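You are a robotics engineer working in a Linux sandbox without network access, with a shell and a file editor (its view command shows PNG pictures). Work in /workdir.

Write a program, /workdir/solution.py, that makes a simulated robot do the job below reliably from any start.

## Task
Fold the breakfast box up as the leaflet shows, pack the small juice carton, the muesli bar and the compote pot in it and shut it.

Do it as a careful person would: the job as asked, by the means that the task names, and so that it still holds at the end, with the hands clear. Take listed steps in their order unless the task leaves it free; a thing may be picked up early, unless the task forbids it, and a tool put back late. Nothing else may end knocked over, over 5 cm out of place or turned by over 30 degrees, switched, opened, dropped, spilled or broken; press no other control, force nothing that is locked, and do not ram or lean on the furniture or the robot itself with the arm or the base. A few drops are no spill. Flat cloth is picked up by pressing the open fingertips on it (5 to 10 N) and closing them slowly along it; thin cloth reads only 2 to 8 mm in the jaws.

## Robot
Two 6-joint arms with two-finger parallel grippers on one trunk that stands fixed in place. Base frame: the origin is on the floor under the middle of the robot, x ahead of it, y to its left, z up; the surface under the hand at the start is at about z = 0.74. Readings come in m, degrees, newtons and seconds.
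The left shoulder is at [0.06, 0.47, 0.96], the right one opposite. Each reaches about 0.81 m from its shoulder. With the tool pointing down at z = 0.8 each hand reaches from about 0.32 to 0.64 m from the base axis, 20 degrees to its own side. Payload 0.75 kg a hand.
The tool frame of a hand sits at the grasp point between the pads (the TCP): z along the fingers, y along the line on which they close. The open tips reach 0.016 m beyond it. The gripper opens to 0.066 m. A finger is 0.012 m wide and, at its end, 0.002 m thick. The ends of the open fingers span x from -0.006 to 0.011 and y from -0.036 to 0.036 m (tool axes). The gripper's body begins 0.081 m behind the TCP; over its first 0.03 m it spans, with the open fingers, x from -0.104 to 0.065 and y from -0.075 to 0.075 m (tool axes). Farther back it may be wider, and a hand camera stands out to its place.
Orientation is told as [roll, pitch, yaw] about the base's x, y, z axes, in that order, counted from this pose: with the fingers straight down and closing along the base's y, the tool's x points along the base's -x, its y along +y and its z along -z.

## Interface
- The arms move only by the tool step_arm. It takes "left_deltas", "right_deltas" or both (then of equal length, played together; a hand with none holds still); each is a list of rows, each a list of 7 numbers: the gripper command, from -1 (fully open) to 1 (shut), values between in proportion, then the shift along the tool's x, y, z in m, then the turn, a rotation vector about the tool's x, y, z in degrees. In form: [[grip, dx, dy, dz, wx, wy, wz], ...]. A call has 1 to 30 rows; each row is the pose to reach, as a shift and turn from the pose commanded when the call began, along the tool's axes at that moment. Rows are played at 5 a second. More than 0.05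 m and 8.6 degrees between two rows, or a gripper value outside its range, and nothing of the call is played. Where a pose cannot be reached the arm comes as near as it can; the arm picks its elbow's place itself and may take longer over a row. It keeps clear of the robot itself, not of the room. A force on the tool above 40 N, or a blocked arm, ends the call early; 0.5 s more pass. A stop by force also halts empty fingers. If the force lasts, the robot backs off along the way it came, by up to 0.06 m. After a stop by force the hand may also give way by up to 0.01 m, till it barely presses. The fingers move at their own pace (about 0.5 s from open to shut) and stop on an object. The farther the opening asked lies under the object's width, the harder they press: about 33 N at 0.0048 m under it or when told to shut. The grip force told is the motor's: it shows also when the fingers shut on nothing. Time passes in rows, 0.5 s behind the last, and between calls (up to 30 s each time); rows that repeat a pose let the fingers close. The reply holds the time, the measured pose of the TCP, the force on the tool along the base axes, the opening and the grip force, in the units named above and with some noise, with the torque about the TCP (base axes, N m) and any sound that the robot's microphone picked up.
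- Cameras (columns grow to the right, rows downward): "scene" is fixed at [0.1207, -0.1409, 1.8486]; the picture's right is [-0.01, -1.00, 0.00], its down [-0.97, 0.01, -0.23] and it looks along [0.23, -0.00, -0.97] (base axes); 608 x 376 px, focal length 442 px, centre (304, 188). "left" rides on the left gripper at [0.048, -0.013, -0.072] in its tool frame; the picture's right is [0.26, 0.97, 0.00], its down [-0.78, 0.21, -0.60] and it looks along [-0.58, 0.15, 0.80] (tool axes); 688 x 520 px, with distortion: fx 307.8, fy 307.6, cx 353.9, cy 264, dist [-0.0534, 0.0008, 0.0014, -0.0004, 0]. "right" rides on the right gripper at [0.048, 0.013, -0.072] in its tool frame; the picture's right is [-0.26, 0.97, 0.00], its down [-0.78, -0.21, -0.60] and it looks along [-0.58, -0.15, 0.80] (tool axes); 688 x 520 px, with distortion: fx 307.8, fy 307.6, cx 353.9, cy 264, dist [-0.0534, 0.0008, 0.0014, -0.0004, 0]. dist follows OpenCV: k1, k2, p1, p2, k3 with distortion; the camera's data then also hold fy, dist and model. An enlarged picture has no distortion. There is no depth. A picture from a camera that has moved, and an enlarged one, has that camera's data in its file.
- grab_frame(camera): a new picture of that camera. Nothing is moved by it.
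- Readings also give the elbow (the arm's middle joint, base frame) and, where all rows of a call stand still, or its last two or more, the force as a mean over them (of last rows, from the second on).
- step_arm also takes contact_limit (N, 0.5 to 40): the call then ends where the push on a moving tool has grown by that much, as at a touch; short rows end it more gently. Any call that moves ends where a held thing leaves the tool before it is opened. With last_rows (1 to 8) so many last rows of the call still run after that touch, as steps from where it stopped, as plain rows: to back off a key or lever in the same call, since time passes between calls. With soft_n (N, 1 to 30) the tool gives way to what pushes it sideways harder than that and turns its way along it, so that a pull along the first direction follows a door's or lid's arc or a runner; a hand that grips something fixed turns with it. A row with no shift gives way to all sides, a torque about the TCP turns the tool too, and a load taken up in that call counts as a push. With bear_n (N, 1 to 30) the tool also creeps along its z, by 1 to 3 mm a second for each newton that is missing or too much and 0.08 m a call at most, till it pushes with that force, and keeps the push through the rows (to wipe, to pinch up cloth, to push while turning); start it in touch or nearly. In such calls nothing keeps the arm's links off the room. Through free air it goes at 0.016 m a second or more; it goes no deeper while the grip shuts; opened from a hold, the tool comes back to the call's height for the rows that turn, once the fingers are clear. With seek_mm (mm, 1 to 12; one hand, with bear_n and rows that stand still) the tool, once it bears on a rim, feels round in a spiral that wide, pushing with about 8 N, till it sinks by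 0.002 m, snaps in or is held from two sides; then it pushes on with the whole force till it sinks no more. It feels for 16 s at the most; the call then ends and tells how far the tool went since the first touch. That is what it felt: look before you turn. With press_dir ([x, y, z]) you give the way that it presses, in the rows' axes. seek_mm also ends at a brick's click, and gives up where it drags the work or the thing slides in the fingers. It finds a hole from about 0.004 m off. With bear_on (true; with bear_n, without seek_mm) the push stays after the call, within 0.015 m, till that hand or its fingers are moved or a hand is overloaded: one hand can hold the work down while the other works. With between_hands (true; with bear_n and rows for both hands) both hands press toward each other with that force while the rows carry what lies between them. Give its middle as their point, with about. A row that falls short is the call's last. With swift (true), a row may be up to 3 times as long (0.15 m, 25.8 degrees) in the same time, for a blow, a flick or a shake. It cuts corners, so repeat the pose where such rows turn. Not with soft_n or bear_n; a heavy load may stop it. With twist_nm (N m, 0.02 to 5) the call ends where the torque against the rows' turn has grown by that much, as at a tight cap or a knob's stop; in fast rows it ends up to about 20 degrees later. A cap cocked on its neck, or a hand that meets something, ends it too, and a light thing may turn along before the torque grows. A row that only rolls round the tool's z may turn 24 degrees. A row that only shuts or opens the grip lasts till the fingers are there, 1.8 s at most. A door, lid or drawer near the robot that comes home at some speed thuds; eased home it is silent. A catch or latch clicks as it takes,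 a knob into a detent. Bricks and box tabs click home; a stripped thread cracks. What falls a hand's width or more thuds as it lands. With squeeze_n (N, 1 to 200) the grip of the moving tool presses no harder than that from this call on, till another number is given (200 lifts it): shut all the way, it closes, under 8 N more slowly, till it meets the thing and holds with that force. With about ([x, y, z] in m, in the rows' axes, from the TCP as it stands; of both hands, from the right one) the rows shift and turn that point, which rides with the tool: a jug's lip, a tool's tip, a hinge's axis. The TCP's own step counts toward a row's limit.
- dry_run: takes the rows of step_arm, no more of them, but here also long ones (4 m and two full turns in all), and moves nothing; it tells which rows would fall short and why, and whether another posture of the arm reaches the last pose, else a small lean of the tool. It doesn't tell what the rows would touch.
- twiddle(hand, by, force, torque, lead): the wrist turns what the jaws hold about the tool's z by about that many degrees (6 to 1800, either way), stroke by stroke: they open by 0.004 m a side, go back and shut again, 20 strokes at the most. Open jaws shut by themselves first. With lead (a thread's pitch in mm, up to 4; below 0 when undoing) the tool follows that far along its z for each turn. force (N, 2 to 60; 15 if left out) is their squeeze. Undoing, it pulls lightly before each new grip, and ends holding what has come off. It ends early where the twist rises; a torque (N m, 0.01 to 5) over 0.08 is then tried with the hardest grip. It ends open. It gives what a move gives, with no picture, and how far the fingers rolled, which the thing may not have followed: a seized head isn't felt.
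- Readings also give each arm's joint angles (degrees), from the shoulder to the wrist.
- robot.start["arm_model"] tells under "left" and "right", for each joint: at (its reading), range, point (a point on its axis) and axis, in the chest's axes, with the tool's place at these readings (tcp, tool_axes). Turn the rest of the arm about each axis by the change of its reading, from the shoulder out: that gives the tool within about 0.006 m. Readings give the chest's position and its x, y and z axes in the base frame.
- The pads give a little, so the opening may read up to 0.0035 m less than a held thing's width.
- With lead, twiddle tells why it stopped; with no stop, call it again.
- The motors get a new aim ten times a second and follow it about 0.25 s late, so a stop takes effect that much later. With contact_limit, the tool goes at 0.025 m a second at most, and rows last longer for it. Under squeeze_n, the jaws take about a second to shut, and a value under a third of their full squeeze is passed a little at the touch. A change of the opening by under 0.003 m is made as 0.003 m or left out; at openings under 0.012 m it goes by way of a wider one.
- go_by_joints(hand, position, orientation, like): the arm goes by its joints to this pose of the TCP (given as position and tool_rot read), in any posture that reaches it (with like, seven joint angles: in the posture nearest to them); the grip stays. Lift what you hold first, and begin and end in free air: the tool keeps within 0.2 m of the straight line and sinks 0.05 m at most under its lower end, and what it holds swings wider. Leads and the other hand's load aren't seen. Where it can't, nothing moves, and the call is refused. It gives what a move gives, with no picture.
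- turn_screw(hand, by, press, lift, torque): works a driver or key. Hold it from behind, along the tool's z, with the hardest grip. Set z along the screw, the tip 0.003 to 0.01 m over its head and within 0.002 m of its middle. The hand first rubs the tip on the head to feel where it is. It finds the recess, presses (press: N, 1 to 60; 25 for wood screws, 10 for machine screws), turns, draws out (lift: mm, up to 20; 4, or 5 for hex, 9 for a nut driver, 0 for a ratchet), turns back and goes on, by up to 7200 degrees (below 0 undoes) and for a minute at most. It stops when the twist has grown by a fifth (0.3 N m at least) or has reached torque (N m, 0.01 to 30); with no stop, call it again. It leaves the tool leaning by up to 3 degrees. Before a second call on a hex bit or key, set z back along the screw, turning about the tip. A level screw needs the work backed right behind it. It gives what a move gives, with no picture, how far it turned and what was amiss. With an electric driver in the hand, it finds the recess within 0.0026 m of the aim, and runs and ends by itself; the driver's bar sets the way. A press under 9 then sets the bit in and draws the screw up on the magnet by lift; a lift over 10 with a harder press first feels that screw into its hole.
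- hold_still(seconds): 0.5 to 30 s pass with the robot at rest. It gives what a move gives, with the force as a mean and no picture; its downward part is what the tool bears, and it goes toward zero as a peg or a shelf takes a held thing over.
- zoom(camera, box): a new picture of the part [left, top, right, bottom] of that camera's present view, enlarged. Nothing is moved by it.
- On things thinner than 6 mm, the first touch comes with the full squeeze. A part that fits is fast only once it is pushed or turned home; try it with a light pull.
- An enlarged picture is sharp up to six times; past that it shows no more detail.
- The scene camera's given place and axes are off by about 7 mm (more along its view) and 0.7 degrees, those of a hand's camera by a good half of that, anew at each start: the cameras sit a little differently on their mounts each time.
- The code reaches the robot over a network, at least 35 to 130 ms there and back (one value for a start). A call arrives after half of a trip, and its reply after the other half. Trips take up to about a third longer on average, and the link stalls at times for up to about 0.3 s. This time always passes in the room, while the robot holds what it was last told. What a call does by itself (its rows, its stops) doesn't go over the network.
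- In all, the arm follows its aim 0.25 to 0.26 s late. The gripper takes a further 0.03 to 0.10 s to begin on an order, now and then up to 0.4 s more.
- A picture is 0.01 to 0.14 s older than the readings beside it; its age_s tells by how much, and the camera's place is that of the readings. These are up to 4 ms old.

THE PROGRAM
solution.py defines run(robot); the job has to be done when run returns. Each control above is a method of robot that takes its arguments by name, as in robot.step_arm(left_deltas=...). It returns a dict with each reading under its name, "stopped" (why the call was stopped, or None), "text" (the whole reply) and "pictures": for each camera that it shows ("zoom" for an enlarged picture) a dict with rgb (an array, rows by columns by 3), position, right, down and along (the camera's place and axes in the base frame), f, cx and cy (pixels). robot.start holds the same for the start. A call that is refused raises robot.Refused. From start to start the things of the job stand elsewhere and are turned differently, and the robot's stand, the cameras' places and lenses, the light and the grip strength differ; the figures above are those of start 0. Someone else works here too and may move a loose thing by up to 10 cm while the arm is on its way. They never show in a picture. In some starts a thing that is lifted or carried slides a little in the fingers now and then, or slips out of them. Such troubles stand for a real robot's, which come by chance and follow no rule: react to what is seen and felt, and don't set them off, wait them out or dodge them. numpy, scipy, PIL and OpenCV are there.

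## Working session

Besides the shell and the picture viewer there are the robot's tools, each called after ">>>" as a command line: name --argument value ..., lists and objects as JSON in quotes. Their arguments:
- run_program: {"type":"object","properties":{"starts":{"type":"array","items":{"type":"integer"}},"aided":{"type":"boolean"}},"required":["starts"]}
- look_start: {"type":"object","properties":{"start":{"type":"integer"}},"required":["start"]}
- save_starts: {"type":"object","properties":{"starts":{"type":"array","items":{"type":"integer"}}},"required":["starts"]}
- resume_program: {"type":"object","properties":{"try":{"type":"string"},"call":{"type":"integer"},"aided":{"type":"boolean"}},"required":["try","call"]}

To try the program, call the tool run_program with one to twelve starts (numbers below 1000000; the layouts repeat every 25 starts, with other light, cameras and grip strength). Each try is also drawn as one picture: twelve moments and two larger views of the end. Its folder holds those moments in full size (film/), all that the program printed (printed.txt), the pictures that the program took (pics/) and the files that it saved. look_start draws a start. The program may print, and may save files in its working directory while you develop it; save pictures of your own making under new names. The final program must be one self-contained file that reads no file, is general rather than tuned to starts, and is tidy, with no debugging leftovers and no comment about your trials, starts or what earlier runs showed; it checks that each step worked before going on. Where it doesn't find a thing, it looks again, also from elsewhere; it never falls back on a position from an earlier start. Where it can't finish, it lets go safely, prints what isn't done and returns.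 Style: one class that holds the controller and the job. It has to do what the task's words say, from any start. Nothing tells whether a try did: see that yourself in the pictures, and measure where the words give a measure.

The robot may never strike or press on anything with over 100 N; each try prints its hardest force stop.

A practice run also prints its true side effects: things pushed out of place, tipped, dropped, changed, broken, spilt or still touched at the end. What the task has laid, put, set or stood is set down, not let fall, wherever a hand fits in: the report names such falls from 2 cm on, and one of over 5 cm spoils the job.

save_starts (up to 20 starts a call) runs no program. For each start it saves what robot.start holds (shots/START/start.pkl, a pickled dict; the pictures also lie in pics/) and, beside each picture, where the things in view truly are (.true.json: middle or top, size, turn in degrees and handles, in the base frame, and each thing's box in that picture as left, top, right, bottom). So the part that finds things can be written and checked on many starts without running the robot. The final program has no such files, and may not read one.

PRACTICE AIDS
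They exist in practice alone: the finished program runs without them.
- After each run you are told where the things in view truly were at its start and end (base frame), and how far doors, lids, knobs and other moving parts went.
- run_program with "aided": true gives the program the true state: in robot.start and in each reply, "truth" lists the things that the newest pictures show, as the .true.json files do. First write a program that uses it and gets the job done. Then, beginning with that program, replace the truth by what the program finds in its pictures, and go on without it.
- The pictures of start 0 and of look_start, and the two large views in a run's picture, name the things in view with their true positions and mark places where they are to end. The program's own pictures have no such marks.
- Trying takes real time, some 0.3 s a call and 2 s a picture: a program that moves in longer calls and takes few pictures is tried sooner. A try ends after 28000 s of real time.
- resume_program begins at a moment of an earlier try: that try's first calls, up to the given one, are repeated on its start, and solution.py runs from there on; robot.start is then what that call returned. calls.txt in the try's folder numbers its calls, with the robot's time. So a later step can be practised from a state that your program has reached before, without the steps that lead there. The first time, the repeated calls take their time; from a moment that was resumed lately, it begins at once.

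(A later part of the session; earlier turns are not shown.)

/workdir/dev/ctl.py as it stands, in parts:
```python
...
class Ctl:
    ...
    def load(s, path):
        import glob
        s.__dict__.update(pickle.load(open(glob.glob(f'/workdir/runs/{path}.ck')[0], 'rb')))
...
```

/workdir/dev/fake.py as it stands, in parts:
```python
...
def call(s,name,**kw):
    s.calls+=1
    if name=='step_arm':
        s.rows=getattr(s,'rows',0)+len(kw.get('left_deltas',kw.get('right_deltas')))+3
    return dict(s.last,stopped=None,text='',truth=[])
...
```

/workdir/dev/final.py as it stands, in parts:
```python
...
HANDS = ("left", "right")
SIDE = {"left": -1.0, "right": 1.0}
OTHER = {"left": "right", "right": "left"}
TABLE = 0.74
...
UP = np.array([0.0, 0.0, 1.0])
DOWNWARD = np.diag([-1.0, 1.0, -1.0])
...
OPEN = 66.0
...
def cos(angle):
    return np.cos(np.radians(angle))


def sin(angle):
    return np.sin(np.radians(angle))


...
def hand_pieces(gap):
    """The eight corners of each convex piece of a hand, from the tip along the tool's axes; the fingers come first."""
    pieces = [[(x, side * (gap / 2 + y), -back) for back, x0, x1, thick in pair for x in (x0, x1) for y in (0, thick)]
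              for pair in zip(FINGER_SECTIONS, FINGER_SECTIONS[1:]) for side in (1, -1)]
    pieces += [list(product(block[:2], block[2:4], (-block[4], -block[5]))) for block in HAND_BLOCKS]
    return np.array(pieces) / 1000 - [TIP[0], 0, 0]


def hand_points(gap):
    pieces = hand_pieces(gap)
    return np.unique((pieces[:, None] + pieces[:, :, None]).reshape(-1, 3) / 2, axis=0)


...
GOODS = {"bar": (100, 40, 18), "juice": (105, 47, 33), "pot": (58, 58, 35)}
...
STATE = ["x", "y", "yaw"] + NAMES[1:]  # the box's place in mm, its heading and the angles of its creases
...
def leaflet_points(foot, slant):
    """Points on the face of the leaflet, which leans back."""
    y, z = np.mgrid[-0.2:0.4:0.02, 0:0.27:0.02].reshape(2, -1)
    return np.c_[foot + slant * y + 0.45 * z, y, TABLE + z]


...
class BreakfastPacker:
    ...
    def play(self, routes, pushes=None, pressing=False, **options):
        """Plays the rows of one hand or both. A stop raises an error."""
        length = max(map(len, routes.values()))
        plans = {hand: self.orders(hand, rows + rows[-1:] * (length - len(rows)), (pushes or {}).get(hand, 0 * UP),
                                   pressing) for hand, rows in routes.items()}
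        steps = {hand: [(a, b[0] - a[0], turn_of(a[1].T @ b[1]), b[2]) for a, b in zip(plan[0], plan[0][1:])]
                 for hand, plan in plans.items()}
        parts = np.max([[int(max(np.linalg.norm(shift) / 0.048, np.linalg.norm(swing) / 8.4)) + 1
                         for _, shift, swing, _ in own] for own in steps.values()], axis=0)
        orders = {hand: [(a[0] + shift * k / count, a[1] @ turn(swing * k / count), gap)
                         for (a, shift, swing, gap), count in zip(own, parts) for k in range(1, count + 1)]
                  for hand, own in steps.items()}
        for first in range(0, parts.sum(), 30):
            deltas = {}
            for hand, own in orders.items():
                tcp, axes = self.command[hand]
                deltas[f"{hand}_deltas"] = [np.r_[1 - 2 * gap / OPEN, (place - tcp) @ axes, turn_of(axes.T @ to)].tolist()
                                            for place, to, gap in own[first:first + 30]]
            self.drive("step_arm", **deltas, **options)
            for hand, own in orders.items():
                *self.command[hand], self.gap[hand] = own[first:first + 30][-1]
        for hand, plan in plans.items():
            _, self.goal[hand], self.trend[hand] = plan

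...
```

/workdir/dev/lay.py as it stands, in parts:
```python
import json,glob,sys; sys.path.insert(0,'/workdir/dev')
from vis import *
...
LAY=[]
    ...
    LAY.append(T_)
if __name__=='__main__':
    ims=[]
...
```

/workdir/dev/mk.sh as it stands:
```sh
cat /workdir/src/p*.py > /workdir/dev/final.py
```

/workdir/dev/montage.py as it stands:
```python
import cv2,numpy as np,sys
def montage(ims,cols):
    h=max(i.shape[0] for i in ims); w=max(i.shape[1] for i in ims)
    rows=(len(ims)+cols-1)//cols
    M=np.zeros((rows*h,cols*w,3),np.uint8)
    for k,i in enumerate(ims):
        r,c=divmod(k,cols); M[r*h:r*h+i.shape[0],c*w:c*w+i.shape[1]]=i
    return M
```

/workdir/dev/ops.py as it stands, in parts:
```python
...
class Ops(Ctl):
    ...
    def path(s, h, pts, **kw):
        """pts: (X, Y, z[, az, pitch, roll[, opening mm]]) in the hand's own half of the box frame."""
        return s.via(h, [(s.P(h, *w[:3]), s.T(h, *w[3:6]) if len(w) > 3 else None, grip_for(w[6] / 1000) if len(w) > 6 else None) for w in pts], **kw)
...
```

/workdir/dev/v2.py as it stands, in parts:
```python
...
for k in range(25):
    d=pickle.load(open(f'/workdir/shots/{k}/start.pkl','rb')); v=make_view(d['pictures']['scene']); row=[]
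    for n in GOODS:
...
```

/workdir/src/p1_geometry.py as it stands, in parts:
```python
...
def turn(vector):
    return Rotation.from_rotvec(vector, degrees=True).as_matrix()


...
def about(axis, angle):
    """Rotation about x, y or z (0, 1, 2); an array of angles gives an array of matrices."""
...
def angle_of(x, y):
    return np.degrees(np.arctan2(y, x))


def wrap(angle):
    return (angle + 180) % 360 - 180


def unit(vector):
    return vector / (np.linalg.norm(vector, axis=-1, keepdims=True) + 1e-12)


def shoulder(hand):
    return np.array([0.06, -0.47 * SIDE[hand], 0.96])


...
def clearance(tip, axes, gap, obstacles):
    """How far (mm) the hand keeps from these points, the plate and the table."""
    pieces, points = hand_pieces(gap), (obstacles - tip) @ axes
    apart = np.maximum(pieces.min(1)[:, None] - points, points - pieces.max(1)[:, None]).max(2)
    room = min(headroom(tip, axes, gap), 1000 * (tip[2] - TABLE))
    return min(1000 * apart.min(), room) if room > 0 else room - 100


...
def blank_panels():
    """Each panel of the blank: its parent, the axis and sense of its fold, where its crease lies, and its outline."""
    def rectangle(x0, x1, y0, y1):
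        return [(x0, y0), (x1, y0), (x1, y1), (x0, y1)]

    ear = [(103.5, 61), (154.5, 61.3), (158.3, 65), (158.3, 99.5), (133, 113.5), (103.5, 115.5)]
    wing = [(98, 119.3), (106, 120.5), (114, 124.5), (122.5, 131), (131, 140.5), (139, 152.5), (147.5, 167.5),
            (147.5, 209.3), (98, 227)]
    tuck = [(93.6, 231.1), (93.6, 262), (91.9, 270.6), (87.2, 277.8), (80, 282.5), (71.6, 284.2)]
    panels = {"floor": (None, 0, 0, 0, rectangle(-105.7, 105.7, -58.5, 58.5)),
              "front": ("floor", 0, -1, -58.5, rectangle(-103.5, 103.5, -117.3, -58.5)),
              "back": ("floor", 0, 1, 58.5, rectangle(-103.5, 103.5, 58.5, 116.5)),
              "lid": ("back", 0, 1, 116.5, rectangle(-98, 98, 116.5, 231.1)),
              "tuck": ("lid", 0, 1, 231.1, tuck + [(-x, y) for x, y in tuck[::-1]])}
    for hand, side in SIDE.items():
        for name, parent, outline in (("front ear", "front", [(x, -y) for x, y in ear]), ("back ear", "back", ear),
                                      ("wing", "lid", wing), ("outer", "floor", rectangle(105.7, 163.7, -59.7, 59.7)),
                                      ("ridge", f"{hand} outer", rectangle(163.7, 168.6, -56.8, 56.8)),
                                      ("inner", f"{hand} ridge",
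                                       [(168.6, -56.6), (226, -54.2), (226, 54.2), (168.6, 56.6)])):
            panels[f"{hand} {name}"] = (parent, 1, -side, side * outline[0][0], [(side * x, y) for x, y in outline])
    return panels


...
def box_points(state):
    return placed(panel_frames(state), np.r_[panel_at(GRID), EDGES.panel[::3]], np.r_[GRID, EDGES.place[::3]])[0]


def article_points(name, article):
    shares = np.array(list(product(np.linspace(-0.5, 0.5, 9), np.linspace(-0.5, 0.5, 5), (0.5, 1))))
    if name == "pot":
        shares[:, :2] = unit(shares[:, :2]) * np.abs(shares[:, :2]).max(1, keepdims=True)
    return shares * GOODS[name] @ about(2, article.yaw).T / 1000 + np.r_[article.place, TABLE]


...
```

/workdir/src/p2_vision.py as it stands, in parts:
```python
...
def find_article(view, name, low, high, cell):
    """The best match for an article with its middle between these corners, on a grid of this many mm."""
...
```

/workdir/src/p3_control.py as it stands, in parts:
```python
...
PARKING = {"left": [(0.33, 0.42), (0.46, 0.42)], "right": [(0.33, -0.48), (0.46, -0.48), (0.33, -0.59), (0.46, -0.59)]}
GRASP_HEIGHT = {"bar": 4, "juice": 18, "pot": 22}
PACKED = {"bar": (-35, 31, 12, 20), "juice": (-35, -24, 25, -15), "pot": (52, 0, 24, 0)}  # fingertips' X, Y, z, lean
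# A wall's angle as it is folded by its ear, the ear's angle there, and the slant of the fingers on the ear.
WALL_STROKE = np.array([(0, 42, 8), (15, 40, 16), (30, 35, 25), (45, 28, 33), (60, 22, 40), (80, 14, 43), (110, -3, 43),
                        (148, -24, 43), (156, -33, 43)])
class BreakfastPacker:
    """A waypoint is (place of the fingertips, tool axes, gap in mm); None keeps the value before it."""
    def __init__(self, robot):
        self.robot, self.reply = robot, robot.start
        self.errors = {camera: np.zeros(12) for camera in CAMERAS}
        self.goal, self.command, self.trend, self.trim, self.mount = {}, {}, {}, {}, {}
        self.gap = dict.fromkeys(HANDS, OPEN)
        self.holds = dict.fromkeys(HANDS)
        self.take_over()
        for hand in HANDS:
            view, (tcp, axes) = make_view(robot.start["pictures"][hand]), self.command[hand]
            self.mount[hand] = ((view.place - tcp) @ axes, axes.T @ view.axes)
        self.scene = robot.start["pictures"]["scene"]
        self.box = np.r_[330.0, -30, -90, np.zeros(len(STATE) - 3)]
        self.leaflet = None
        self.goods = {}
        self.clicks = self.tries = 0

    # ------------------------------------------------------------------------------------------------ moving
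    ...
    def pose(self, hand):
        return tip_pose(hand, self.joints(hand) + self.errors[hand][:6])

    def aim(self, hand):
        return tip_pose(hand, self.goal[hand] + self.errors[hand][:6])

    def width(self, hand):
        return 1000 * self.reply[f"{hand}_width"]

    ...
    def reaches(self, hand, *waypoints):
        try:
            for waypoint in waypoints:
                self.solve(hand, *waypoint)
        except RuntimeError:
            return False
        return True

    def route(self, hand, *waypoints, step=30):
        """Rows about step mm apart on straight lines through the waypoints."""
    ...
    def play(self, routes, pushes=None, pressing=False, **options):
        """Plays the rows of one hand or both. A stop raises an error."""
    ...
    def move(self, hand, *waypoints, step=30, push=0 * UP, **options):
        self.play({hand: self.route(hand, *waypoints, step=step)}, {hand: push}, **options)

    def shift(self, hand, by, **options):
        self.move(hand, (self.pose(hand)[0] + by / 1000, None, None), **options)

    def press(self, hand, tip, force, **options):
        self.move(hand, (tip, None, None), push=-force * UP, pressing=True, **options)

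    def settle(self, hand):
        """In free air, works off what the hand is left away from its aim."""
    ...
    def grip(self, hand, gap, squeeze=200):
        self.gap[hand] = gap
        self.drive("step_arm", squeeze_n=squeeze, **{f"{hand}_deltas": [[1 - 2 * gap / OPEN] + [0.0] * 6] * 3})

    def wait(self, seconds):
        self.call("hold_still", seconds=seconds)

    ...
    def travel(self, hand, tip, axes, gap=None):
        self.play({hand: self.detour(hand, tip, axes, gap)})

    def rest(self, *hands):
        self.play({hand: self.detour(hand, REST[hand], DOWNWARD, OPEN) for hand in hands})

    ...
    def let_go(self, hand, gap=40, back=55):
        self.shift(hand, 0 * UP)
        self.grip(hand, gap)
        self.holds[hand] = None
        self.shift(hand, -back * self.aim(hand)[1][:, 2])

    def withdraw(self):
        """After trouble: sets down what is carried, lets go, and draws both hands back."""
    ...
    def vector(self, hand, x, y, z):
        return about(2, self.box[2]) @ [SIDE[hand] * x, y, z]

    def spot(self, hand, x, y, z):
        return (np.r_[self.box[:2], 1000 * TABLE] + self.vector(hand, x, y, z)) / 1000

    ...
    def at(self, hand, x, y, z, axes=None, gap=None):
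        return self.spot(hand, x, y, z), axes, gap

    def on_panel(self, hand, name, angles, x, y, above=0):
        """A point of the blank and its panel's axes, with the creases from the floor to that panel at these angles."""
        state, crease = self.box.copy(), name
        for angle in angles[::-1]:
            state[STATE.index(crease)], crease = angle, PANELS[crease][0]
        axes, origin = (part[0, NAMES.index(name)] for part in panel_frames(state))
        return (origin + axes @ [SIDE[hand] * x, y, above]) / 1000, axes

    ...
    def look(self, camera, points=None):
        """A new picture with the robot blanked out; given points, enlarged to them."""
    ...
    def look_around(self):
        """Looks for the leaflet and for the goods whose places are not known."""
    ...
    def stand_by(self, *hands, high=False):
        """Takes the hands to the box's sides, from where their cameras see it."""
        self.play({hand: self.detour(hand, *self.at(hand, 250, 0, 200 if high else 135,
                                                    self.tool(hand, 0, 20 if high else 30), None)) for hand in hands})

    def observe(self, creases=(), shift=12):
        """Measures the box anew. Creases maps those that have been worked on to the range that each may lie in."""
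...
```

```bash
cd /workdir; cat > src/p4_job.py <<'EOF'
    # ------------------------------------------------------------------------------------------------ the goods

    def carries(self, hand):
        return abs(self.width(hand) - GOODS[self.holds[hand]][1]) < 8 and self.reply[f"{hand}_grasp_force"] > 3

    def grasp_for(self, hand, name, article):
        """The most upright grasp across an article's width that is within reach and clear of other things."""
        radial = angle_of(*(article.place - shoulder(hand)[:2]))
        yaws = ([(radial + swing, 0) for swing in range(-150, 151, 15)] if name == "pot" else
                [(article.yaw + flip + skew, skew) for flip in (0, 180) for skew in (0, -10, 10, -20, 20)])
        options = sorted((abs(tilt) + 3 * abs(lean) + 2 * abs(skew) + abs(wrap(yaw - radial)) / 12, yaw, tilt, lean)
                         for (yaw, skew), tilt, lean in product(yaws, range(-50, 51, 10), (0, -8, 8, -16, 16)))
        obstacles, grasps = self.obstacles(hand), []
        obstacles = obstacles[obstacles[:, 2] > TABLE + 0.005]
        for _, yaw, tilt, lean in options:
            axes = about(2, yaw) @ about(0, lean) @ about(1, tilt) @ DOWNWARD
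            height = max(GRASP_HEIGHT[name], 4 + np.abs(axes[2, :2]) @ [6, OPEN / 2])
            tip = np.r_[article.place + 0.01 * axes[:2, 2], TABLE + height / 1000]
            if self.reaches(hand, (tip, axes, OPEN), (tip + 0.05 * UP, axes, OPEN)):
                grasps.append((clearance(tip, axes, OPEN, obstacles), tip, axes))
                if grasps[-1][0] > 3 or len(grasps) > 150:
                    break
        if not grasps:
            raise RuntimeError(f"the {name} is out of reach")
        return max(grasps, key=lambda grasp: grasp[0])[1:]

    def pick_up(self, name, lift):
        """Takes an article with the hand on its side, lifts it (mm) and tells which hand that is."""
        if name not in self.goods and not self.look_around():
            raise RuntimeError(f"the {name} is not in sight")
        hand = "left" if self.goods[name].place[1] > 0.02 else "right"
        article = self.goods.pop(name)
        tip, axes = self.grasp_for(hand, name, article)
        for above in (130, 30, 30, 30):
            self.goods[name] = article
            back = (above + GOODS[name][2] - GRASP_HEIGHT[name]) / 1000
            self.travel(hand, tip + back * axes[:, 2] / axes[2, 2], axes, OPEN)
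            last = self.goods.pop(name)
            article = find_article(self.look(hand), name, last.place - 0.12, last.place + 0.12, 1.5)
            if article.score < 0.3:
                raise RuntimeError(f"the {name} is not where it was seen")
            tip, axes = self.grasp_for(hand, name, article)
            if above < 100 and np.linalg.norm(article.place - last.place) < 0.008:
                break
        self.travel(hand, tip + (back - 0.015) * axes[:, 2] / axes[2, 2], axes)
        self.settle(hand)
        self.move(hand, (tip, axes, OPEN), step=12)
        self.settle(hand)
        self.grip(hand, 0, squeeze=10)
        self.wait(1)
        self.holds[hand], self.grasp_level = name, self.pose(hand)[0][2]
        for height in (0, 10, lift):
            self.move(hand, (tip + height / 1000 * UP, None, None), step=15)
            if not self.carries(hand):
                raise RuntimeError(f"the {name} is not in the hand")
        return hand

    def room_around(self, place, name):
        """How far (m) the box and the other goods are from this place."""
        points = [box_points(self.box)] + [article_points(other, self.goods[other]) for other in self.goods.keys() - {name}]
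        return np.linalg.norm(np.vstack(points)[:, :2] - place, axis=1).min()

    def park(self, hand):
        """Sets the carried article down beside the work place."""
        name, (tip, axes) = self.holds[hand], self.aim(hand)
        place = np.array(max(PARKING[hand], key=lambda place: min(self.room_around(place, name), 0.075)))
        heading = angle_of(axes[1, 1], -axes[0, 1])
        routes = [self.route(hand, (np.minimum(tip, [0.48, 1, 2]), None, None),
                             (np.r_[place, tip[2]], about(2, swing) @ axes, None), step=25)
                  for swing in sorted((wrap(-heading), wrap(180 - heading)), key=abs) + [0]]
        self.play({hand: next((rows for rows in routes if self.reaches(hand, *rows)), routes[0])})
        self.move(hand, (np.r_[place, self.grasp_level + 0.008], None, None), step=15)
        self.move(hand, (np.r_[place, self.grasp_level], None, None), step=5)
        self.let_go(hand, OPEN, 80)
        self.goods[name] = SimpleNamespace(place=place, yaw=angle_of(*self.aim(hand)[1][:2, 1]) + 90)

    def clear_goods(self):
        """Moves those goods aside that lie where the box and the hands will need room."""
        self.observe()
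        if len(self.goods) < len(GOODS) and not self.look_around():
            return False
        for name in sorted(GOODS, key=lambda name: -abs(self.goods[name].place[1])):
            place = self.goods[name].place
            hand = "left" if place[1] > 0 else "right"
            if (abs(place[1]) < abs(PARKING[hand][0][1]) - 0.015 or self.room_around(place, name) < 0.06
                    or np.linalg.norm(place - shoulder(hand)[:2]) > 0.55):
                self.park(self.pick_up(name, 46))
        return True

    def pack(self, name):
        x, y, z, lean = PACKED[name]
        hand = self.pick_up(name, 46)
        self.observe()
        x, axes = SIDE[hand] * x, self.tool(hand, 0, 90, lean=lean)
        self.travel(hand, self.spot(hand, 250, -30, z + 80), axes)
        self.move(hand, self.at(hand, x, -30, z + 80), self.at(hand, x, 0.7 * y, z + 70))
        if not self.carries(hand):
            raise RuntimeError(f"the {name} has left the hand")
        self.move(hand, self.at(hand, x, y, z + 10), step=15)
        self.move(hand, self.at(hand, x, y, z), step=5)
        self.grip(hand, min(self.width(hand) + 10, OPEN), squeeze=10)
        self.holds[hand] = None
        self.move(hand, self.at(hand, x, 0.8 * y, z + 70), step=15)
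        self.move(hand, self.at(hand, x, -30, z + 90))
        place = self.spot(hand, x, y, 0)[:2]
        self.goods[name] = find_article(self.look(hand), name, place - 0.04, place + 0.04, 1.5)
        self.move(hand, self.at(hand, 230, -30, z + 90))
        self.stand_by(hand)
        return True

    # ------------------------------------------------------------------------------------------------ folding

    def depth(self):
        """How far ahead (mm) the table is free."""
        return 1000 * (self.leaflet[0] - 0.1 * abs(self.leaflet[1])) if self.leaflet else 0

    def work_place(self):
        return np.array([np.clip(self.depth() - 190, 355, 390), 0, -90])

    def drag_rows(self, hand, target):
        """Rows for a closed fingertip that rides on the flat blank from its place to the target."""
        places = np.linspace(self.box[:3], target, int(np.abs((target - self.box[:3]) / [10, 10, 3]).max()) + 2)
        for (x, y), azimuth, pitch in product(((135, 30), (128, 88), (120, 180), (60, 88)), (20, 0, -20), (60, 45)):
            axes = about(2, -90 - self.box[2]) @ self.tool(hand, azimuth, pitch)
            point = [SIDE[hand] * x, y, 2.5 + 5.7 * cos(pitch)]
            rows = [((np.r_[place[:2], 1000 * TABLE] + about(2, place[2]) @ point) / 1000, axes, 0) for place in places]
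            if self.reaches(hand, *rows, (rows[0][0] - [0.008, 0, 0], axes, 0), (rows[-1][0] - [0.012, 0, 0], axes, 0)):
                return rows
        raise RuntimeError(f"the {hand} hand cannot reach the blank")

    def align_blank(self):
        """Slides the flat blank square before the robot, under one fingertip of each hand."""
        target, leeway = np.array([np.clip(self.depth() - 295, 264, 330), -10, -90]), [7, 25, 6]
        self.observe()
        if np.all(np.abs(self.box[:3] - target) < leeway):
            return True
        routes = {hand: self.drag_rows(hand, target) for hand in HANDS}
        for hand, rows in routes.items():
            self.pin(hand, *rows[0][:2], 6)
        pushes = {hand: 2 * unit(rows[-1][0] - rows[0][0]) - 8 * UP for hand, rows in routes.items()}
        self.play(routes, pushes)
        ends = {hand: rows[-1][0] for hand, rows in routes.items()}
        for _ in range(2):
            lags = {hand: np.clip(ends[hand] - self.pose(hand)[0], -0.006, 0.02) * [1, 1, 0] for hand in HANDS}
            self.play({hand: self.route(hand, (self.aim(hand)[0] + lags[hand], None, None)) for hand in HANDS}, pushes)
        for lift in (0, 0.04):
            self.play({hand: self.route(hand, (self.pose(hand)[0] + lift * UP, None, None), step=15) for hand in HANDS})
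        self.box[:3], self.holds = target, dict.fromkeys(HANDS)
        self.stand_by(*HANDS)
        self.observe(shift=30)
        return np.all(np.abs(self.box[:3] - target) < leeway)

    def pin(self, hand, tip, axes, force):
        """Holds the box down under the closed fingertips."""
        self.travel(hand, tip + 0.04 * UP, axes, 0)
        self.move(hand, (tip + 0.006 * UP, None, None), step=15)
        self.settle(hand)
        self.press(hand, tip, force)
        self.holds[hand] = "box"

    def pry_ear(self, end):
        """Bends a flat ear up: one finger stands on its crease, the other closes against its edge, the hand tilts."""
        hand, outward = "right", self.vector("right", 1, 0, 0)
        hinge, middle = np.cross(outward, UP), self.spot(hand, 129.3, end * 82, 2.5)
        axes = turn(-(2, 1.3, 2.7)[self.tries % 3] * hinge) @ self.tool(hand, 0, 90, -90)
        self.travel(hand, middle + 0.03 * UP, axes, OPEN)
        self.move(hand, (middle + 0.005 * UP, None, None), step=12)
        self.settle(hand)
        self.press(hand, middle, 13)
        self.grip(hand, 50)
        tip, tool = self.pose(hand)
        pivot = tip - tool[:, 1] * np.sign(tool[:, 1] @ outward) * (self.width(hand) / 2 + 1) / 1000
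        rows = [(pivot + turn(tilt * hinge) @ (tip - pivot), turn(tilt * hinge) @ axes, 50) for tilt in range(4, 41, 4)]
        self.play({hand: rows[:1] + [row for row in rows[1:] if self.reaches(hand, row)]}, {hand: -13 * UP})
        self.move(hand, (None, None, OPEN), (None, None, None))
        self.shift(hand, 4 * outward + 35 * UP)
        self.stand_by(hand)

    def by_ear(self, wall, angle, ear=None, height=93):
        """The right hand's waypoint when it pinches this wall's ear and the wall is at this angle."""
        end, name = END[wall], f"right {wall} ear"
        bend, slant = (np.interp(angle, WALL_STROKE[:, 0], WALL_STROKE[:, k]) for k in (1, 2))
        fingers, across = -np.array([cos(slant), end * sin(slant), 0]), np.array([-sin(slant), end * cos(slant), 0])
        panel = self.on_panel("right", name, (angle, bend), 0, 0)[1]
        tip = self.on_panel("right", name, (angle, bend if ear is None else ear), 132, end * height)[0]
        return tip, panel @ np.c_[across, np.cross(fingers, across), fingers], None

    def take_ear(self, wall):
        """The left hand holds the floor down, the right one pinches the wall's ear."""
        end, angle = END[wall], self.angle(wall)
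        if angle < 12:
            tip, axes, _ = self.by_ear(wall, 0)
            way = np.array([self.spot("right", 168, end * 90, 5), self.spot("right", 148, end * 90, 5), tip])
            way += self.vector("right", -0.008, 0, 0.009)
        else:
            tip, axes, _ = self.by_ear(wall, angle, self.angle(f"right {wall} ear"))
            way = [tip - 0.045 * axes[:, 2], tip]
        self.travel("right", way[0] + 0.025 * UP, axes, 24)
        self.move("right", (way[0], None, None), step=12)
        self.settle("right")
        if angle < 70:
            upright = self.tool("left", 0, 60) if wall == "back" else self.tool("left", 10, 62, 90)
            self.pin("left", self.spot("left", 0, 5 * end, 2.5 + np.abs(upright[2, :2]) @ [5.7, 2]), upright, 12)
        self.move("right", *[(point, None, None) for point in way[1:]], step=10)
        self.grip("right", 0, squeeze=10)
        self.holds["right"] = "ear"

    def fold_wall(self, wall):
        """Folds a long wall by its ear far past upright, so that it springs back to upright."""
        end, ear = END[wall], f"right {wall} ear"
        self.stand_by(*HANDS)
        if self.tries:
            self.observe({wall: (0, 110), ear: (-30, 60)})
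        if self.angle(wall) < 12 and self.angle(ear) < 9:
            self.pry_ear(end)
            self.observe({ear: (-2, 40)})
            if self.angle(ear) < 9:
                return False
        self.take_ear(wall)
        self.move("right", *[self.by_ear(wall, a) for a in (15, 30, 45, 60) if a > self.angle(wall)],
                  self.by_ear(wall, 80), step=10)
        self.grip("right", 0)
        if self.holds["left"]:
            self.shift("left", 10 * UP)
            self.move("left", self.at("left", 40, -5, 70), self.at("left", 200, -5, 110))
            self.holds["left"] = None
        self.box[:3], self.box[STATE.index(wall)] = self.work_place(), 80
        self.move("right", self.by_ear(wall, 80), step=15)
        self.stand_by("left")
        self.move("right", *[self.by_ear(wall, a) for a in (95, 110, 125, 138, 148)], step=10)
        folded, pressed = self.by_ear(wall, 148), self.by_ear(wall, 156)
        way_back = [self.by_ear(wall, *stage) for stage in ((135, -17, 93), (120, -12, 91), (105, -10, 89), (91, -10, 87))]
        self.observe({wall: (0, 160), ear: (-35, 45)}, shift=30)
        if self.angle(wall) < 120:
            raise RuntimeError(f"the {wall} wall has slipped from the fingers")
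        axes = self.tool("left", -25 * end, 55)

        def on_wall(angle, away):
            point, panel = self.on_panel("left", wall, (angle,), 80, end * 101, -away)
            return point - panel[:, 2] * (np.abs(panel[:, 2] @ axes[:, :2]) @ [0.0057, 0.002]), axes, 0

        self.travel("left", on_wall(145, 20)[0] + self.vector("left", 0.06, 0, 0.02), axes, 0)
        self.move("left", on_wall(145, 20))
        self.move("left", on_wall(145, 1), step=10)
        self.play({"left": self.route("left", *[on_wall(154, 1)] * 6, step=4), "right": self.route("right", pressed, step=10)},
                  {"left": -17 * UP}, pressing=True)
        self.play({"left": self.route("left", on_wall(146, 1), on_wall(146, 20), step=10),
                   "right": self.route("right", folded, step=10)})
        self.move("left", self.at("left", 200, -10, 70))
        self.move("right", *way_back, step=10)
        self.let_go("right", 24)
        self.box[STATE.index(wall)] = 90
        self.stand_by(*HANDS)
        self.observe({wall: (40, 120), ear: (-35, 45)}, shift=20)
        return self.angle(wall) > 76

    def hold_front(self, hand):
        """Pinches the front wall from above and sets the box square on the work place."""
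        if self.holds[hand] == "front":
            return
        if self.holds[OTHER[hand]]:
            self.let_go(OTHER[hand])
            self.stand_by(OTHER[hand])
            self.observe({"front": (60, 110)})
        y, axes = -58.5 - 42 * cos(self.angle("front")), self.tool(hand, 0, 62)
        self.travel(hand, *self.at(hand, 60, y, 80, axes, 40))
        self.move(hand, self.at(hand, 40, y, 33), step=15)
        self.move(hand, self.at(hand, 40, -58.5, 33))
        self.grip(hand, 0)
        self.holds[hand] = "front"
        self.box[:3] = self.work_place()
        self.move(hand, self.at(hand, 40, -58.5, 33, self.tool(hand, 0, 62)), step=8)
        self.press(hand, self.spot(hand, 40, -58.5, 32.5), 5)
        self.observe({"front": (75, 105)}, shift=20)

    def fold_ear(self, hand, wall):
        """Sweeps an ear inward with the closed fingers, far enough that it springs back to a right angle."""
        ear, end = f"{hand} {wall} ear", END[wall]
        if self.tries:
            self.observe({wall: (45, 110), ear: (-30, 120)})
        self.hold_front(OTHER[hand])
        loose = wall == "back" and self.angle(f"{OTHER[hand]} outer") < 60
        first, leaning = self.angle(ear) - 22, self.angle(wall)

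        def on_ear(angle, radius=None, returning=False):
            stand = np.interp(180 if returning else angle, [0, 40, 90, 150], [leaning, 88, 86, 67]) if loose else 89
            radius = radius or np.interp(angle, [45, 160], [42, 32])
            tip = self.on_panel(hand, ear, (stand, angle), 103.5 + radius, end * 86, -3)[0]
            azimuth = np.interp(angle, [55, 90, 125, 160], [0, 5, 12, 22] if wall == "back" else [0, 0, 0, -6])
            return np.maximum(tip, [-1, -1, TABLE + 0.027]), self.tool(hand, azimuth, 41), 0

        self.travel(hand, *on_ear(min(first + 4, 30), 85))
        sweep = np.linspace(first, min(165 + 5 * self.tries, 178), 13)
        self.move(hand, *map(on_ear, sweep), step=12)
        self.wait(1.5 + 3 * self.tries)
        self.move(hand, *[on_ear(angle, None, True) for angle in range(145, 69, -15)], on_ear(30, 75, True), step=12)
        self.box[STATE.index(ear)] = 90
        self.stand_by(hand)
        self.observe({wall: (45, 110), ear: (0, 130)})
        return self.angle(ear) > 81

    def erect_back(self, hand):
        """Pushes the back wall upright from behind, by the lid's wing, if it leans out."""
        self.hold_front(OTHER[hand])
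        if self.angle("back") > 85:
            return True
        behind, ahead = 85 + 125 * cos(self.angle("back")), 52 - 9 * self.tries
        self.travel(hand, *self.at(hand, 200, behind, 120, self.tool(hand, 0, 20, 90), 0))
        self.move(hand, self.at(hand, 120, behind, 120))
        self.move(hand, self.at(hand, 120, ahead, 125), step=15)
        self.move(hand, self.at(hand, 120, 90, 125), step=5)
        self.move(hand, self.at(hand, 200, 90, 125))
        self.stand_by(hand)
        self.observe({"back": (55, 110), "lid": (-20, 20)})
        return self.angle("back") > 83

    def fork(self, hand, x, y, z, pitch=42, lean=8, gap=40):
        """A waypoint with the fingers one over the other, given by the lower and outer fingertip."""
        axes = self.tool(hand, 0, pitch, -90) @ about(1, -lean)
        outward = axes[:, 1] * np.sign(axes[:, 1] @ self.vector(hand, 1, 0, -1))
        return self.spot(hand, x, y, z) - outward * gap / 2000, axes, gap

    def move_fork(self, hand, *stages, **options):
        self.move(hand, *[self.fork(hand, *stage) for stage in stages], **options)

    def raise_flap(self, hand):
        """The holding hand tips the box so that a finger gets under the side flap and lays it over the ears."""
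        holder = OTHER[hand]
        self.travel(hand, *self.fork(hand, 262, -20, 40, 42, 0))
        self.move_fork(hand, (238, -20, 6, 42, 0), step=15)
        self.settle(hand)
        (level, axes), edge = self.aim(holder), self.spot(holder, 105.7, 0, 0)
        tipping = turn(5 * np.cross(self.vector(hand, 1, 0, 0), UP))
        self.move(holder, (edge + tipping @ (self.pose(holder)[0] - edge) + 0.002 * UP, tipping @ axes, None), step=4)
        self.move_fork(hand, (210, -20, 6, 42, 0), (200, -20, 32, 42, 0, 64), step=10)
        self.move(holder, (level, axes, None), step=4)
        self.press(holder, level, 5)
        self.move_fork(hand, (182, -20, 55, 42, 0, 64), (155, -20, 74, 42, 3, 64), (120, -20, 84, 42, 6, 64),
                       (92, -20, 80, 42, 10, 64), (86, -20, 70, 42, 10, 64), (90, -20, 66, 42, 10), step=10)

    def iron_ridge(self, hand):
        """Breaks the crease on top of the outer wall with the back of a finger."""
        for depth in range(2, 8):
            self.move_fork(hand, (87 - depth, -20, 59 - 1.4 * depth, 42, 10), step=4, push=self.vector(hand, -1, 0, -4))
            if self.reply[f"{hand}_wrist_force"][2] > 16:
                break
        self.move_fork(hand, (90, -20, 68, 42, 10), step=10)

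    def roll_side(self, hand):
        """One finger holds the outer wall upright while the other rolls the inner wall in, until its tabs click."""
        heard = self.clicks
        self.move_fork(hand, (110, -20, 72, 42, 8, 10), (185, -20, 66, 42, 8, 10), (180, -20, 38, 42, 8, 36),
                       (140, -22, 38, 42, 8, 36), (125, -22, 45, 42, 8, 36), (107, -24, 49, 42, 8, 36), step=12)
        self.move_fork(hand, (107.5, -26, 47, 50, 11, 36), (108, -28, 44, 66, 14, 35), (108, -26, 41, 78, 16, 32),
                       (108, -22, 36, 90, 18, 28), (108, -14, 21, 90, 21, 22), step=7)
        for _ in range(2):
            tip, axes, _ = self.fork(hand, 106.5, -12, 21, 90, 21, 6)
            self.move(hand, *[(tip, axes, 0)] * 5, squeeze_n=200)
            for squeeze, depth in ((14, 0.005), (7, 0.009), (3, 0.013)):
                if self.clicks < heard + 2:
                    self.press(hand, tip - depth * UP, 0.7 * squeeze, step=2, squeeze_n=squeeze)
            self.move_fork(hand, *[(112, -12, 16, 90, 21, 30)] * 3, squeeze_n=200)
            if self.clicks >= heard + 2:
                break
        self.move_fork(hand, (112, -30, 80, 90, 21, 30), (200, -40, 110, 90, 21, 30))
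        return self.clicks > heard

    def fold_side(self, hand):
        creases = {f"{hand} outer": (0, 100), f"{hand} ridge": (0, 110), f"{hand} inner": (0, 120)}
        if self.tries:
            self.observe(creases)
        self.hold_front(OTHER[hand])
        self.raise_flap(hand)
        self.iron_ridge(hand)
        locked = self.roll_side(hand)
        self.box[list(map(STATE.index, creases))] = 90
        self.stand_by(hand)
        self.observe({"back": (70, 105)} | ({f"{hand} outer": (40, 100)} if locked else creases))
        return locked and self.angle(f"{hand} outer") > 84

    def by_lid(self, hand, lid, x, up, ahead, gap, pitch=28, lean=1.0):
        """A waypoint given by the front fingertip: up from the lid's hinge and ahead of the lid, at this angle."""
        swing, axes = about(2, self.box[2]) @ about(0, lid), self.tool(hand, 0, pitch, lean=lid * lean)
        rear = axes[:, 1] * np.sign(axes[:, 1] @ swing[:, 1])
        return self.spot(hand, 0, 58.5, 59) + (swing @ [SIDE[hand] * x, -ahead, up] + rear * gap / 2) / 1000, axes, gap

    def hold_lid(self):
        """The left hand pinches the lid and bends it back, out of the way of the packing."""
        hand = "left"
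        if self.holds[hand] == "lid":
            return
        self.hold_front("right")
        lid = self.angle("back") + self.angle("lid") - 90
        self.travel(hand, *self.by_lid(hand, lid, 175, 80, 25, 50))
        self.move(hand, self.by_lid(hand, lid, 72, 45, 25, 50), step=15)
        self.grip(hand, 0)
        self.holds[hand] = "lid"
        for stages in (np.linspace(lid, -68, 5), (-60, -45, LID_BACK)):
            self.move(hand, *[self.by_lid(hand, angle, 72, 45, 0, 0) for angle in stages], step=12)
            self.wait(2)
        self.box[STATE.index("lid")] = LID_BACK
        self.let_go("right")
        self.stand_by("right")
        self.observe({"lid": (-60, 10), "tuck": (-20, 100)})

    def bend_tuck(self):
        """Bends the tuck flap so that it still springs outward; that is what keeps the lid shut."""
        hand = "right"
        self.hold_lid()

        def on_tuck(angle):
            return self.by_lid(hand, LID_BACK, 40, 114.6 + 42 * cos(angle), 42 * sin(angle), 0, 45,
                               np.interp(angle, [0, 50], [0.8, 0]))

        sweep = [on_tuck(angle) for angle in np.linspace(self.angle("tuck") - 35, 127 + 7 * self.tries, 10)]
        self.travel(hand, sweep[0][0] + self.vector(hand, 0.1, 0, 0.02), *sweep[0][1:])
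        self.move(hand, *sweep, step=12)
        self.move(hand, *map(on_tuck, (80, 60, 40, 20)), step=8)
        self.shift(hand, self.vector(hand, 150, 0, 0))
        self.stand_by(hand, high=True)
        self.observe({"lid": (-50, -20), "tuck": (0, 110)})
        return self.angle("tuck") > 54

    def bend_wings(self):
        """Each hand folds its wing flat on the lid; they let go one after the other, so that the box stays."""
        self.hold_lid()
        for hand in ("right", "left"):
            def on_wing(angle, radius=38, gap=OPEN):
                return self.by_lid(hand, LID_BACK, 98 + radius * cos(angle), 59, radius * sin(angle), gap)

            if self.holds[hand]:
                self.grip(hand, 30)
                self.move(hand, self.by_lid(hand, LID_BACK, 168, 59, 15, 30), on_wing(-15, 70))
            else:
                self.travel(hand, *on_wing(-15, 70))
            sweep = [on_wing(angle, 38, min(OPEN, 170 - angle)) for angle in np.linspace(-12, 130, 9)]
            self.play({hand: self.route(hand, on_wing(-28)) + sweep + [on_wing(145, 36, 26), on_wing(160, 35, 14),
                                                                       on_wing(176, 34, 0)]}, squeeze_n=200)
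            self.holds[hand] = "wing"
        for hand in ("right", "left"):
            self.move(hand, *[self.by_lid(hand, LID_BACK, x, 59, ahead, gap)
                              for x, ahead, gap in ((68, 12, 14), (76, 24, 27), (112, 24, 27))], step=8)
            self.move(hand, self.by_lid(hand, LID_BACK, 185, 59, 24, 27))
            self.box[STATE.index(f"{hand} wing")], self.holds[hand] = 95, None
            if hand == "right":
                self.pin(hand, self.spot(hand, 88, -32, 60), self.tool(hand, 10, 41), 8)
        self.let_go("right", 0)
        self.stand_by(*HANDS, high=True)
        self.observe({"lid": (-60, 10), "tuck": (30, 100), "left wing": (20, 130), "right wing": (20, 130)}, shift=30)
        return min(self.angle("left wing"), self.angle("right wing")) > 84

    def place_box(self):
        """Brings the open box back to the work place if it has slid from there."""
        hand, leeway = "right", [12, 30, 5]
        if np.all(np.abs(self.box[:3] - self.work_place()) < leeway):
            return True
        self.travel(hand, *self.at(hand, 25, -58.5, 85, self.tool(hand, 0, 62), 22))
        self.move(hand, self.at(hand, 5, -58.5, 44), step=15)
        self.grip(hand, 0)
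        self.box[:3] = self.work_place()
        self.move(hand, self.at(hand, 5, -58.5, 44, self.tool(hand, 0, 62)), step=8)
        self.let_go(hand, 20)
        self.stand_by(hand)
        self.observe(shift=30)
        return np.all(np.abs(self.box[:3] - self.work_place()) < leeway)

    def on_lid(self, lid, x, up, axes=None):
        return self.on_panel("left", "lid", (90, lid), x, 116.5 + up, -5)[0], axes, 0

    def lower_lid(self):
        """The left hand pushes the lid forward from behind while the right one keeps the box from sliding."""
        lid, flat, steep = self.angle("lid"), self.tool("left", -8, 25, lean=-20), self.tool("left", -25, 45)
        self.travel("right", *self.at("right", 65, -78, 42, self.tool("right", 22, 48), 0))
        self.move("right", self.at("right", 60, -62, 36), step=10)
        self.travel("left", *self.on_lid(lid - 18, 190, 100, flat if lid < 5 else steep))
        self.move("left", self.on_lid(lid - 20, 60, 100))
        stages = [(angle, np.interp(angle - lid, [0, 40], [50, 5]), 102, flat if angle < 0 else steep)
                  for angle in np.linspace(lid, 55, 6)]
        self.move("left", *[self.on_lid(*stage) for stage in stages], step=12)
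        self.move("right", self.at("right", 125, -80, 50), self.at("right", 135, -100, 130))
        self.move("left", *[self.on_lid(angle, 5, 102) for angle in (66, 76, 76, 76)], step=10)
        self.move("left", self.on_lid(60, 5, 102), self.on_lid(40, 5, 102), self.on_lid(15, 5, 90), step=10)

    def shut(self):
        """The left hand brings the lid down while the right one steers the tuck flap in behind the front wall."""
        self.observe({"lid": (-60, 90), "tuck": (20, 110)})
        if self.angle("lid") < 25:
            self.place_box()
            self.lower_lid()
        else:
            self.travel("left", *self.on_lid(self.angle("lid") - 25, 5, 90, self.tool("left", -25, 45)))
        self.observe({"lid": (10, 90), "tuck": (20, 110)}, shift=30)
        self.move("left", self.on_lid(self.angle("lid") - 15, 5, 55), self.on_lid(45, 5, 55), self.on_lid(54, 5, 55), step=8)
        self.holds["left"] = "box"
        self.observe({"lid": (35, 80), "tuck": (20, 110)})
        lid, tuck, axes = self.angle("lid"), self.angle("tuck"), self.tool("right", 25, 48)
        inward = self.vector("right", 0, 4, 0)

        def on_tuck(lid, tuck, down=38, away=4):
            return self.on_panel("right", "tuck", (90, lid, tuck), 15, 231.1 + down, -away)[0], axes, 0

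        self.travel("right", *on_tuck(lid, tuck, away=20))
        self.move("right", on_tuck(lid, tuck + 5), *[on_tuck(54, angle) for angle in (85, 100, 112, 122)], step=8)
        self.move("right", on_tuck(54, 122), push=inward)
        for lid, tuck, down in ((62, 118, 38), (68, 114, 34), (74, 108, 24)):
            self.play({"right": self.route("right", on_tuck(lid, tuck, down), step=5),
                       "left": self.route("left", self.on_lid(lid + 2, 5, 55), step=3)}, {"right": inward, "left": -3 * UP})
        self.shift("right", self.vector("right", 5, -30, 8), step=5)
        self.move("left", *[self.on_lid(angle, 5, 55) for angle in (80, 85, 89)], step=4, push=-3 * UP)
        self.move("right", self.at("right", 0, -80, 100), self.at("right", 0, -40, 100, self.tool("right", 10, 50)),
                  self.at("right", 0, -42, 68))
        self.press("right", self.spot("right", 0, -42, 63), 8)
        self.play({hand: self.route(hand, (self.aim(hand)[0] + 0.06 * UP, None, None)) for hand in HANDS})
        self.holds["left"] = None
        self.box[[STATE.index("lid"), STATE.index("tuck")]] = 60
        self.stand_by(*HANDS)
        self.observe({"lid": (20, 95), "tuck": (30, 110)})
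        return self.angle("lid") > 85 and self.angle("tuck") > 82

    # ------------------------------------------------------------------------------------------------ the order of work

    def attempt(self, step, *arguments):
        """Repeats a step until its own check says that it has worked."""
        troubled = False
        for self.tries in range(6):
            try:
                if troubled:
                    troubled = False
                    self.withdraw()
                if step(*arguments):
                    return True
            except (RuntimeError, self.robot.Refused) as trouble:
                print(f"Trouble: {trouble}")
                troubled = True
        return False

    def steps(self):
        yield "find the flat box", self.calibrate
        yield "find the goods", self.look_around
        yield "move the goods aside", self.clear_goods
        yield "lay the flat box straight", self.align_blank
        for wall in END:
            yield f"fold up the {wall} wall", self.fold_wall, wall
        for hand in HANDS:
            for wall in END:
                yield f"fold in the {hand} {wall} ear", self.fold_ear, hand, wall
            yield "set the back wall upright", self.erect_back, hand
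            yield f"roll in and lock the {hand} wall", self.fold_side, hand
        yield "bend the tuck flap", self.bend_tuck
        yield "bend the lid's wings", self.bend_wings
        yield "set the box straight", self.place_box
        for name in GOODS:
            yield f"pack the {name}", self.pack, name
        yield "shut the lid", self.shut

    def work(self):
        steps = list(self.steps())
        while steps and self.attempt(*steps[0][1:]):
            steps.pop(0)
        try:
            if steps:
                self.withdraw()
            self.rest(*HANDS)
        except (RuntimeError, self.robot.Refused) as trouble:
            print(f"Trouble: {trouble}")
        print("Not done: " + ", ".join(step[0] for step in steps) if steps else "The box is folded, packed and shut.")


def run(robot):
    BreakfastPacker(robot).work()
EOF
python - <<'EOF'
s=open('/workdir/src/p3_control.py').read()
s=s.replace('''# A wall's angle as''','''END = {"back": 1, "front": -1}
LID_BACK = -34
# A wall's angle as''')
s=s.replace('''        self.goods = {}
''','''        self.goods = {}
        self.grasp_level = TABLE
''')
open('/workdir/src/p3_control.py','w').write(s)
EOF
sh dev/mk.sh; cat shots/0/pics/*scene.true.json | head -c 1500
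```

```text
{"time_s": 0.0, "things": [{"name": "breakfast box", "centre": [0.292, -0.204, 0.741], "size": [0.211, 0.117, 0.002], "yaw": -116.0, "tilt": 0, "foot_top_z": [0.74, 0.742], "box": [276, 188, 372, 265]}, {"name": "small juice carton", "centre": [0.383, -0.514, 0.756], "size": [0.105, 0.047, 0.033], "yaw": -114.0, "tilt": 0, "foot_top_z": [0.74, 0.773], "box": [422, 174, 470, 204]}, {"name": "breakfast box inside", "top": [0.295, -0.206, 0.742], "size": [0.172, 0.091], "yaw": -116.0}, {"name": "muesli bar", "centre": [0.317, 0.365, 0.749], "size": [0.1, 0.04, 0.018], "yaw": -145.0, "tilt": 0, "foot_top_z": [0.74, 0.758], "box": [79, 200, 111, 234]}, {"name": "compote pot", "centre": [0.611, -0.245, 0.757], "size": [0.058, 0.058, 0.035], "yaw": 164.0, "tilt": 0, "foot_top_z": [0.74, 0.775], "box": [325, 92, 348, 116]}, {"name": "breakfast box left front ear", "centre": [0.272, -0.05, 0.741], "handles": [[0.285, -0.033, 0.741]], "moves": "turns", "axis": [0.9, -0.44, 0.0], "pivot": [0.259, -0.072, 0.741], "now": -0.0, "shut_open": [90.0, 0.0], "box": [251, 222, 277, 250]}, {"name": "breakfast box left wall top", "centre": [0.365, -0.055, 0.741], "moves": "turns", "axis": [0.9, -0.44, 0.0], "pivot": [0.364, -0.057, 0.741], "now": 0.0, "shut_open": [90.0, 0.0]}, {"name": "breakfast box left inner wall", "centre": [0.379, -0.027, 0.741], "handles": [[0.388, -0.008, 0.741]], "moves": "turns", "axis": [0.9, -0.44, 0.0], "pivot": [0.366, -0.053, 0.741], "now": 0.0, "shut_open": [90.0, 
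```

```bash
cd /workdir; cat > dev/dry.py <<'EOF'
"""Dry run of the job on a perfect fake robot: reach, guards, clearances."""
import sys,pickle,time; sys.path.insert(0,'/workdir/dev')
from lay import LAY
import final
from final import *
N={'bar':'muesli bar','juice':'small juice carton','pot':'compote pot'}
class Dry(BreakfastPacker):
    rows=0; pics=0
    def call(s,name,**kw):
        if name=='step_arm': s.rows+=len(kw.get('left_deltas',kw.get('right_deltas')))+3
        s.clicks+=kw.get('squeeze_n')==14 and 2
        return dict(s.reply,stopped=None,text='')
    def joints(s,h): return s.goal[h] if h in s.goal else super().joints(h)
    def width(s,h): return s.gap[h]
    def carries(s,h): return True
    def look(s,*a): s.pics+=1
    def sight(s,c): s.pics+=1; return []
    def fit_errors(s,x): pass
    def find_blank(s): b=s.lay['breakfast box']; s.box[:3]=b['centre'][0]*1000,b['centre'][1]*1000,b['yaw']
    def calibrate(s): super().calibrate(); return True
    def look_around(s):
        s.goods={n:SimpleNamespace(place=np.array(s.lay[N[n]]['centre'][:2]),yaw=s.lay[N[n]]['yaw'],score=1) for n in GOODS}; s.leaflet=(LEAF,0); return True
    def pick_up(s,name,lift):
        a=s.goods[name]; a.score=1; final.find_article=lambda *x:a; return super().pick_up(name,lift)
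    def observe(s,creases=(),shift=0,**kw):
        s.pics+=3
        for n,l in dict(creases).items():
            v=s.angle(n)
            if l==(-2,40): v=15
            if l==(0,160): v=148
            if l==(-35,45): v=-8
            if n=='back' and l==(45,110) and s.angle('left outer')<5: v=66
            if n=='back' and l==(55,110): v=87
            if n=='tuck' and l==(0,110): v=63
            if n=='lid': v={(10,90):35,(35,80):54,(20,95):89}.get(l,v)
            if n=='tuck' and l==(30,110): v=90
            s.box[STATE.index(n)]=v
    def play(s,routes,*a,**kw):
        for h,rows in routes.items():
            O=s.obstacles(h); nb=len(box_points(s.box)); nh=len(hand_points(s.gap[OTHER[h]])); nl=len(leaflet_points(1,0)) if s.leaflet else 0
            for tip,axes,gap in rows[::-2]:
                P=hand_pieces(gap); q=(O-tip)@axes; d=np.maximum(P.min(1)[:,None]-q,q-P.max(1)[:,None]).max(2)*1000
                for k,v in (('box',d[10:,:nb]),('hand',d[:,nb:nb+nh]),('good',d[:,nb+nh:len(O)-nl]),('leaf',d[:,len(O)-nl:])):
                    if v.size and v.min()<6: s.near[h[0]+k]=min(s.near.get(h[0]+k,99),round(v.min()))
        super().play(routes,*a,**kw)
    def detour(s,h,*w):
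        rows=super().detour(h,*w); O=s.obstacles(h); c=[clearance(*r,O) for r in rows]
        if min(c)<3: s.near[h[0]+'travel']=(round(c[0]),round(min(c)),round(c[-1]))
        return rows
    def attempt(s,step,*a):
        s.near={}; s.tries=0; r=s.rows; ok=step(*a)
        if VERB or s.near or not ok: print(' ',step.__name__,*a,ok,f'{(s.rows-r)/5:.0f}s',s.near)
        return ok
if __name__=='__main__':
    starts=eval(sys.argv[1]); upto=int(sys.argv[2]); LEAF=float(sys.argv[3]); VERB=len(starts)==1
    for k in starts:
        r=SimpleNamespace(start=pickle.load(open(f'/workdir/shots/{k}/start.pkl','rb')),Refused=KeyError); s=Dry(r); s.lay=LAY[k]; t=time.time()
        try:
            for st in list(s.steps())[:upto]: s.attempt(*st[1:])
        except RuntimeError as e:
            print(' ',st[0],e)
            if VERB: raise
        print(k,f'sim {s.rows/5:.0f}s pics {s.pics} cpu {time.time()-t:.0f}',end='\n' if VERB else '; ')
EOF
python dev/dry.py "[14]" 99 0.54 2>&1 | tail -40
```

```text
  fold_side left True 40s {'lbox': 0}
  fold_ear right back True 25s {'rbox': 4}
  fold_ear right front True 10s {}
  erect_back right True 0s {}
  fold_side right True 40s {'rbox': 2}
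  bend_tuck True 49s {'lbox': 4, 'lleaf': -1}
  bend_wings True 30s {'rbox': 6, 'lleaf': -3, 'lbox': 3}
  place_box True 0s {}
  pack bar True 32s {}
  pack the juice a place is out of the right hand's reach
Traceback (most recent call last):
  File "/workdir/dev/dry.py", line 59, in <module>
    for st in list(s.steps())[:upto]: s.attempt(*st[1:])
                                      ~~~~~~~~~^^^^^^^^^
  File "/workdir/dev/dry.py", line 51, in attempt
    s.near={}; s.tries=0; r=s.rows; ok=step(*a)
                                       ~~~~^^^^
  File "/workdir/dev/final.py", line 1121, in pack
    self.move(hand, self.at(hand, x, -30, z + 80), self.at(hand, x, 0.7 * y, z + 70))
    ~~~~~~~~~^^^^^^^^^^^^^^^^^^^^^^^^^^^^^^^^^^^^^^^^^^^^^^^^^^^^^^^^^^^^^^^^^^^^^^^^
  File "/workdir/dev/final.py", line 767, in move
    self.play({hand: self.route(hand, *waypoints, step=step)}, {hand: push}, **options)
    ~~~~~~~~~^^^^^^^^^^^^^^^^^^^^^^^^^^^^^^^^^^^^^^^^^^^^^^^^^^^^^^^^^^^^^^^^^^^^^^^^^^
  File "/workdir/dev/dry.py", line 45, in play
    super().play(routes,*a,**kw)
    ~~~~~~~~~~~~^^^^^^^^^^^^^^^^
  File "/workdir/dev/final.py", line 739, in play
    plans = {hand: self.orders(hand, rows + rows[-1:] * (length - len(rows)), (pushes or {}).get(hand, 0 * UP),
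                   ~~~~~~~~~~~^^^^^^^^^^^^^^^^^^^^^^^^^^^^^^^^^^^^^^^^^^^^^^^^^^^^^^^^^^^^^^^^^^^^^^^^^^^^^^^^^
  File "/workdir/dev/final.py", line 727, in orders
    before, q = q, self.solve(hand, *row)
                   ~~~~~~~~~~^^^^^^^^^^^^
  File "/workdir/dev/final.py", line 693, in solve
    q = joints_for(hand, tip - axes @ TIP, axes) - self.errors[hand][:6]
        ~~~~~~~~~~^^^^^^^^^^^^^^^^^^^^^^^^^^^^^^
  File "/workdir/dev/final.py", line 103, in joints_for
    raise RuntimeError(f"a place is out of the {hand} hand's reach")
RuntimeError: a place is out of the right hand's reach
```

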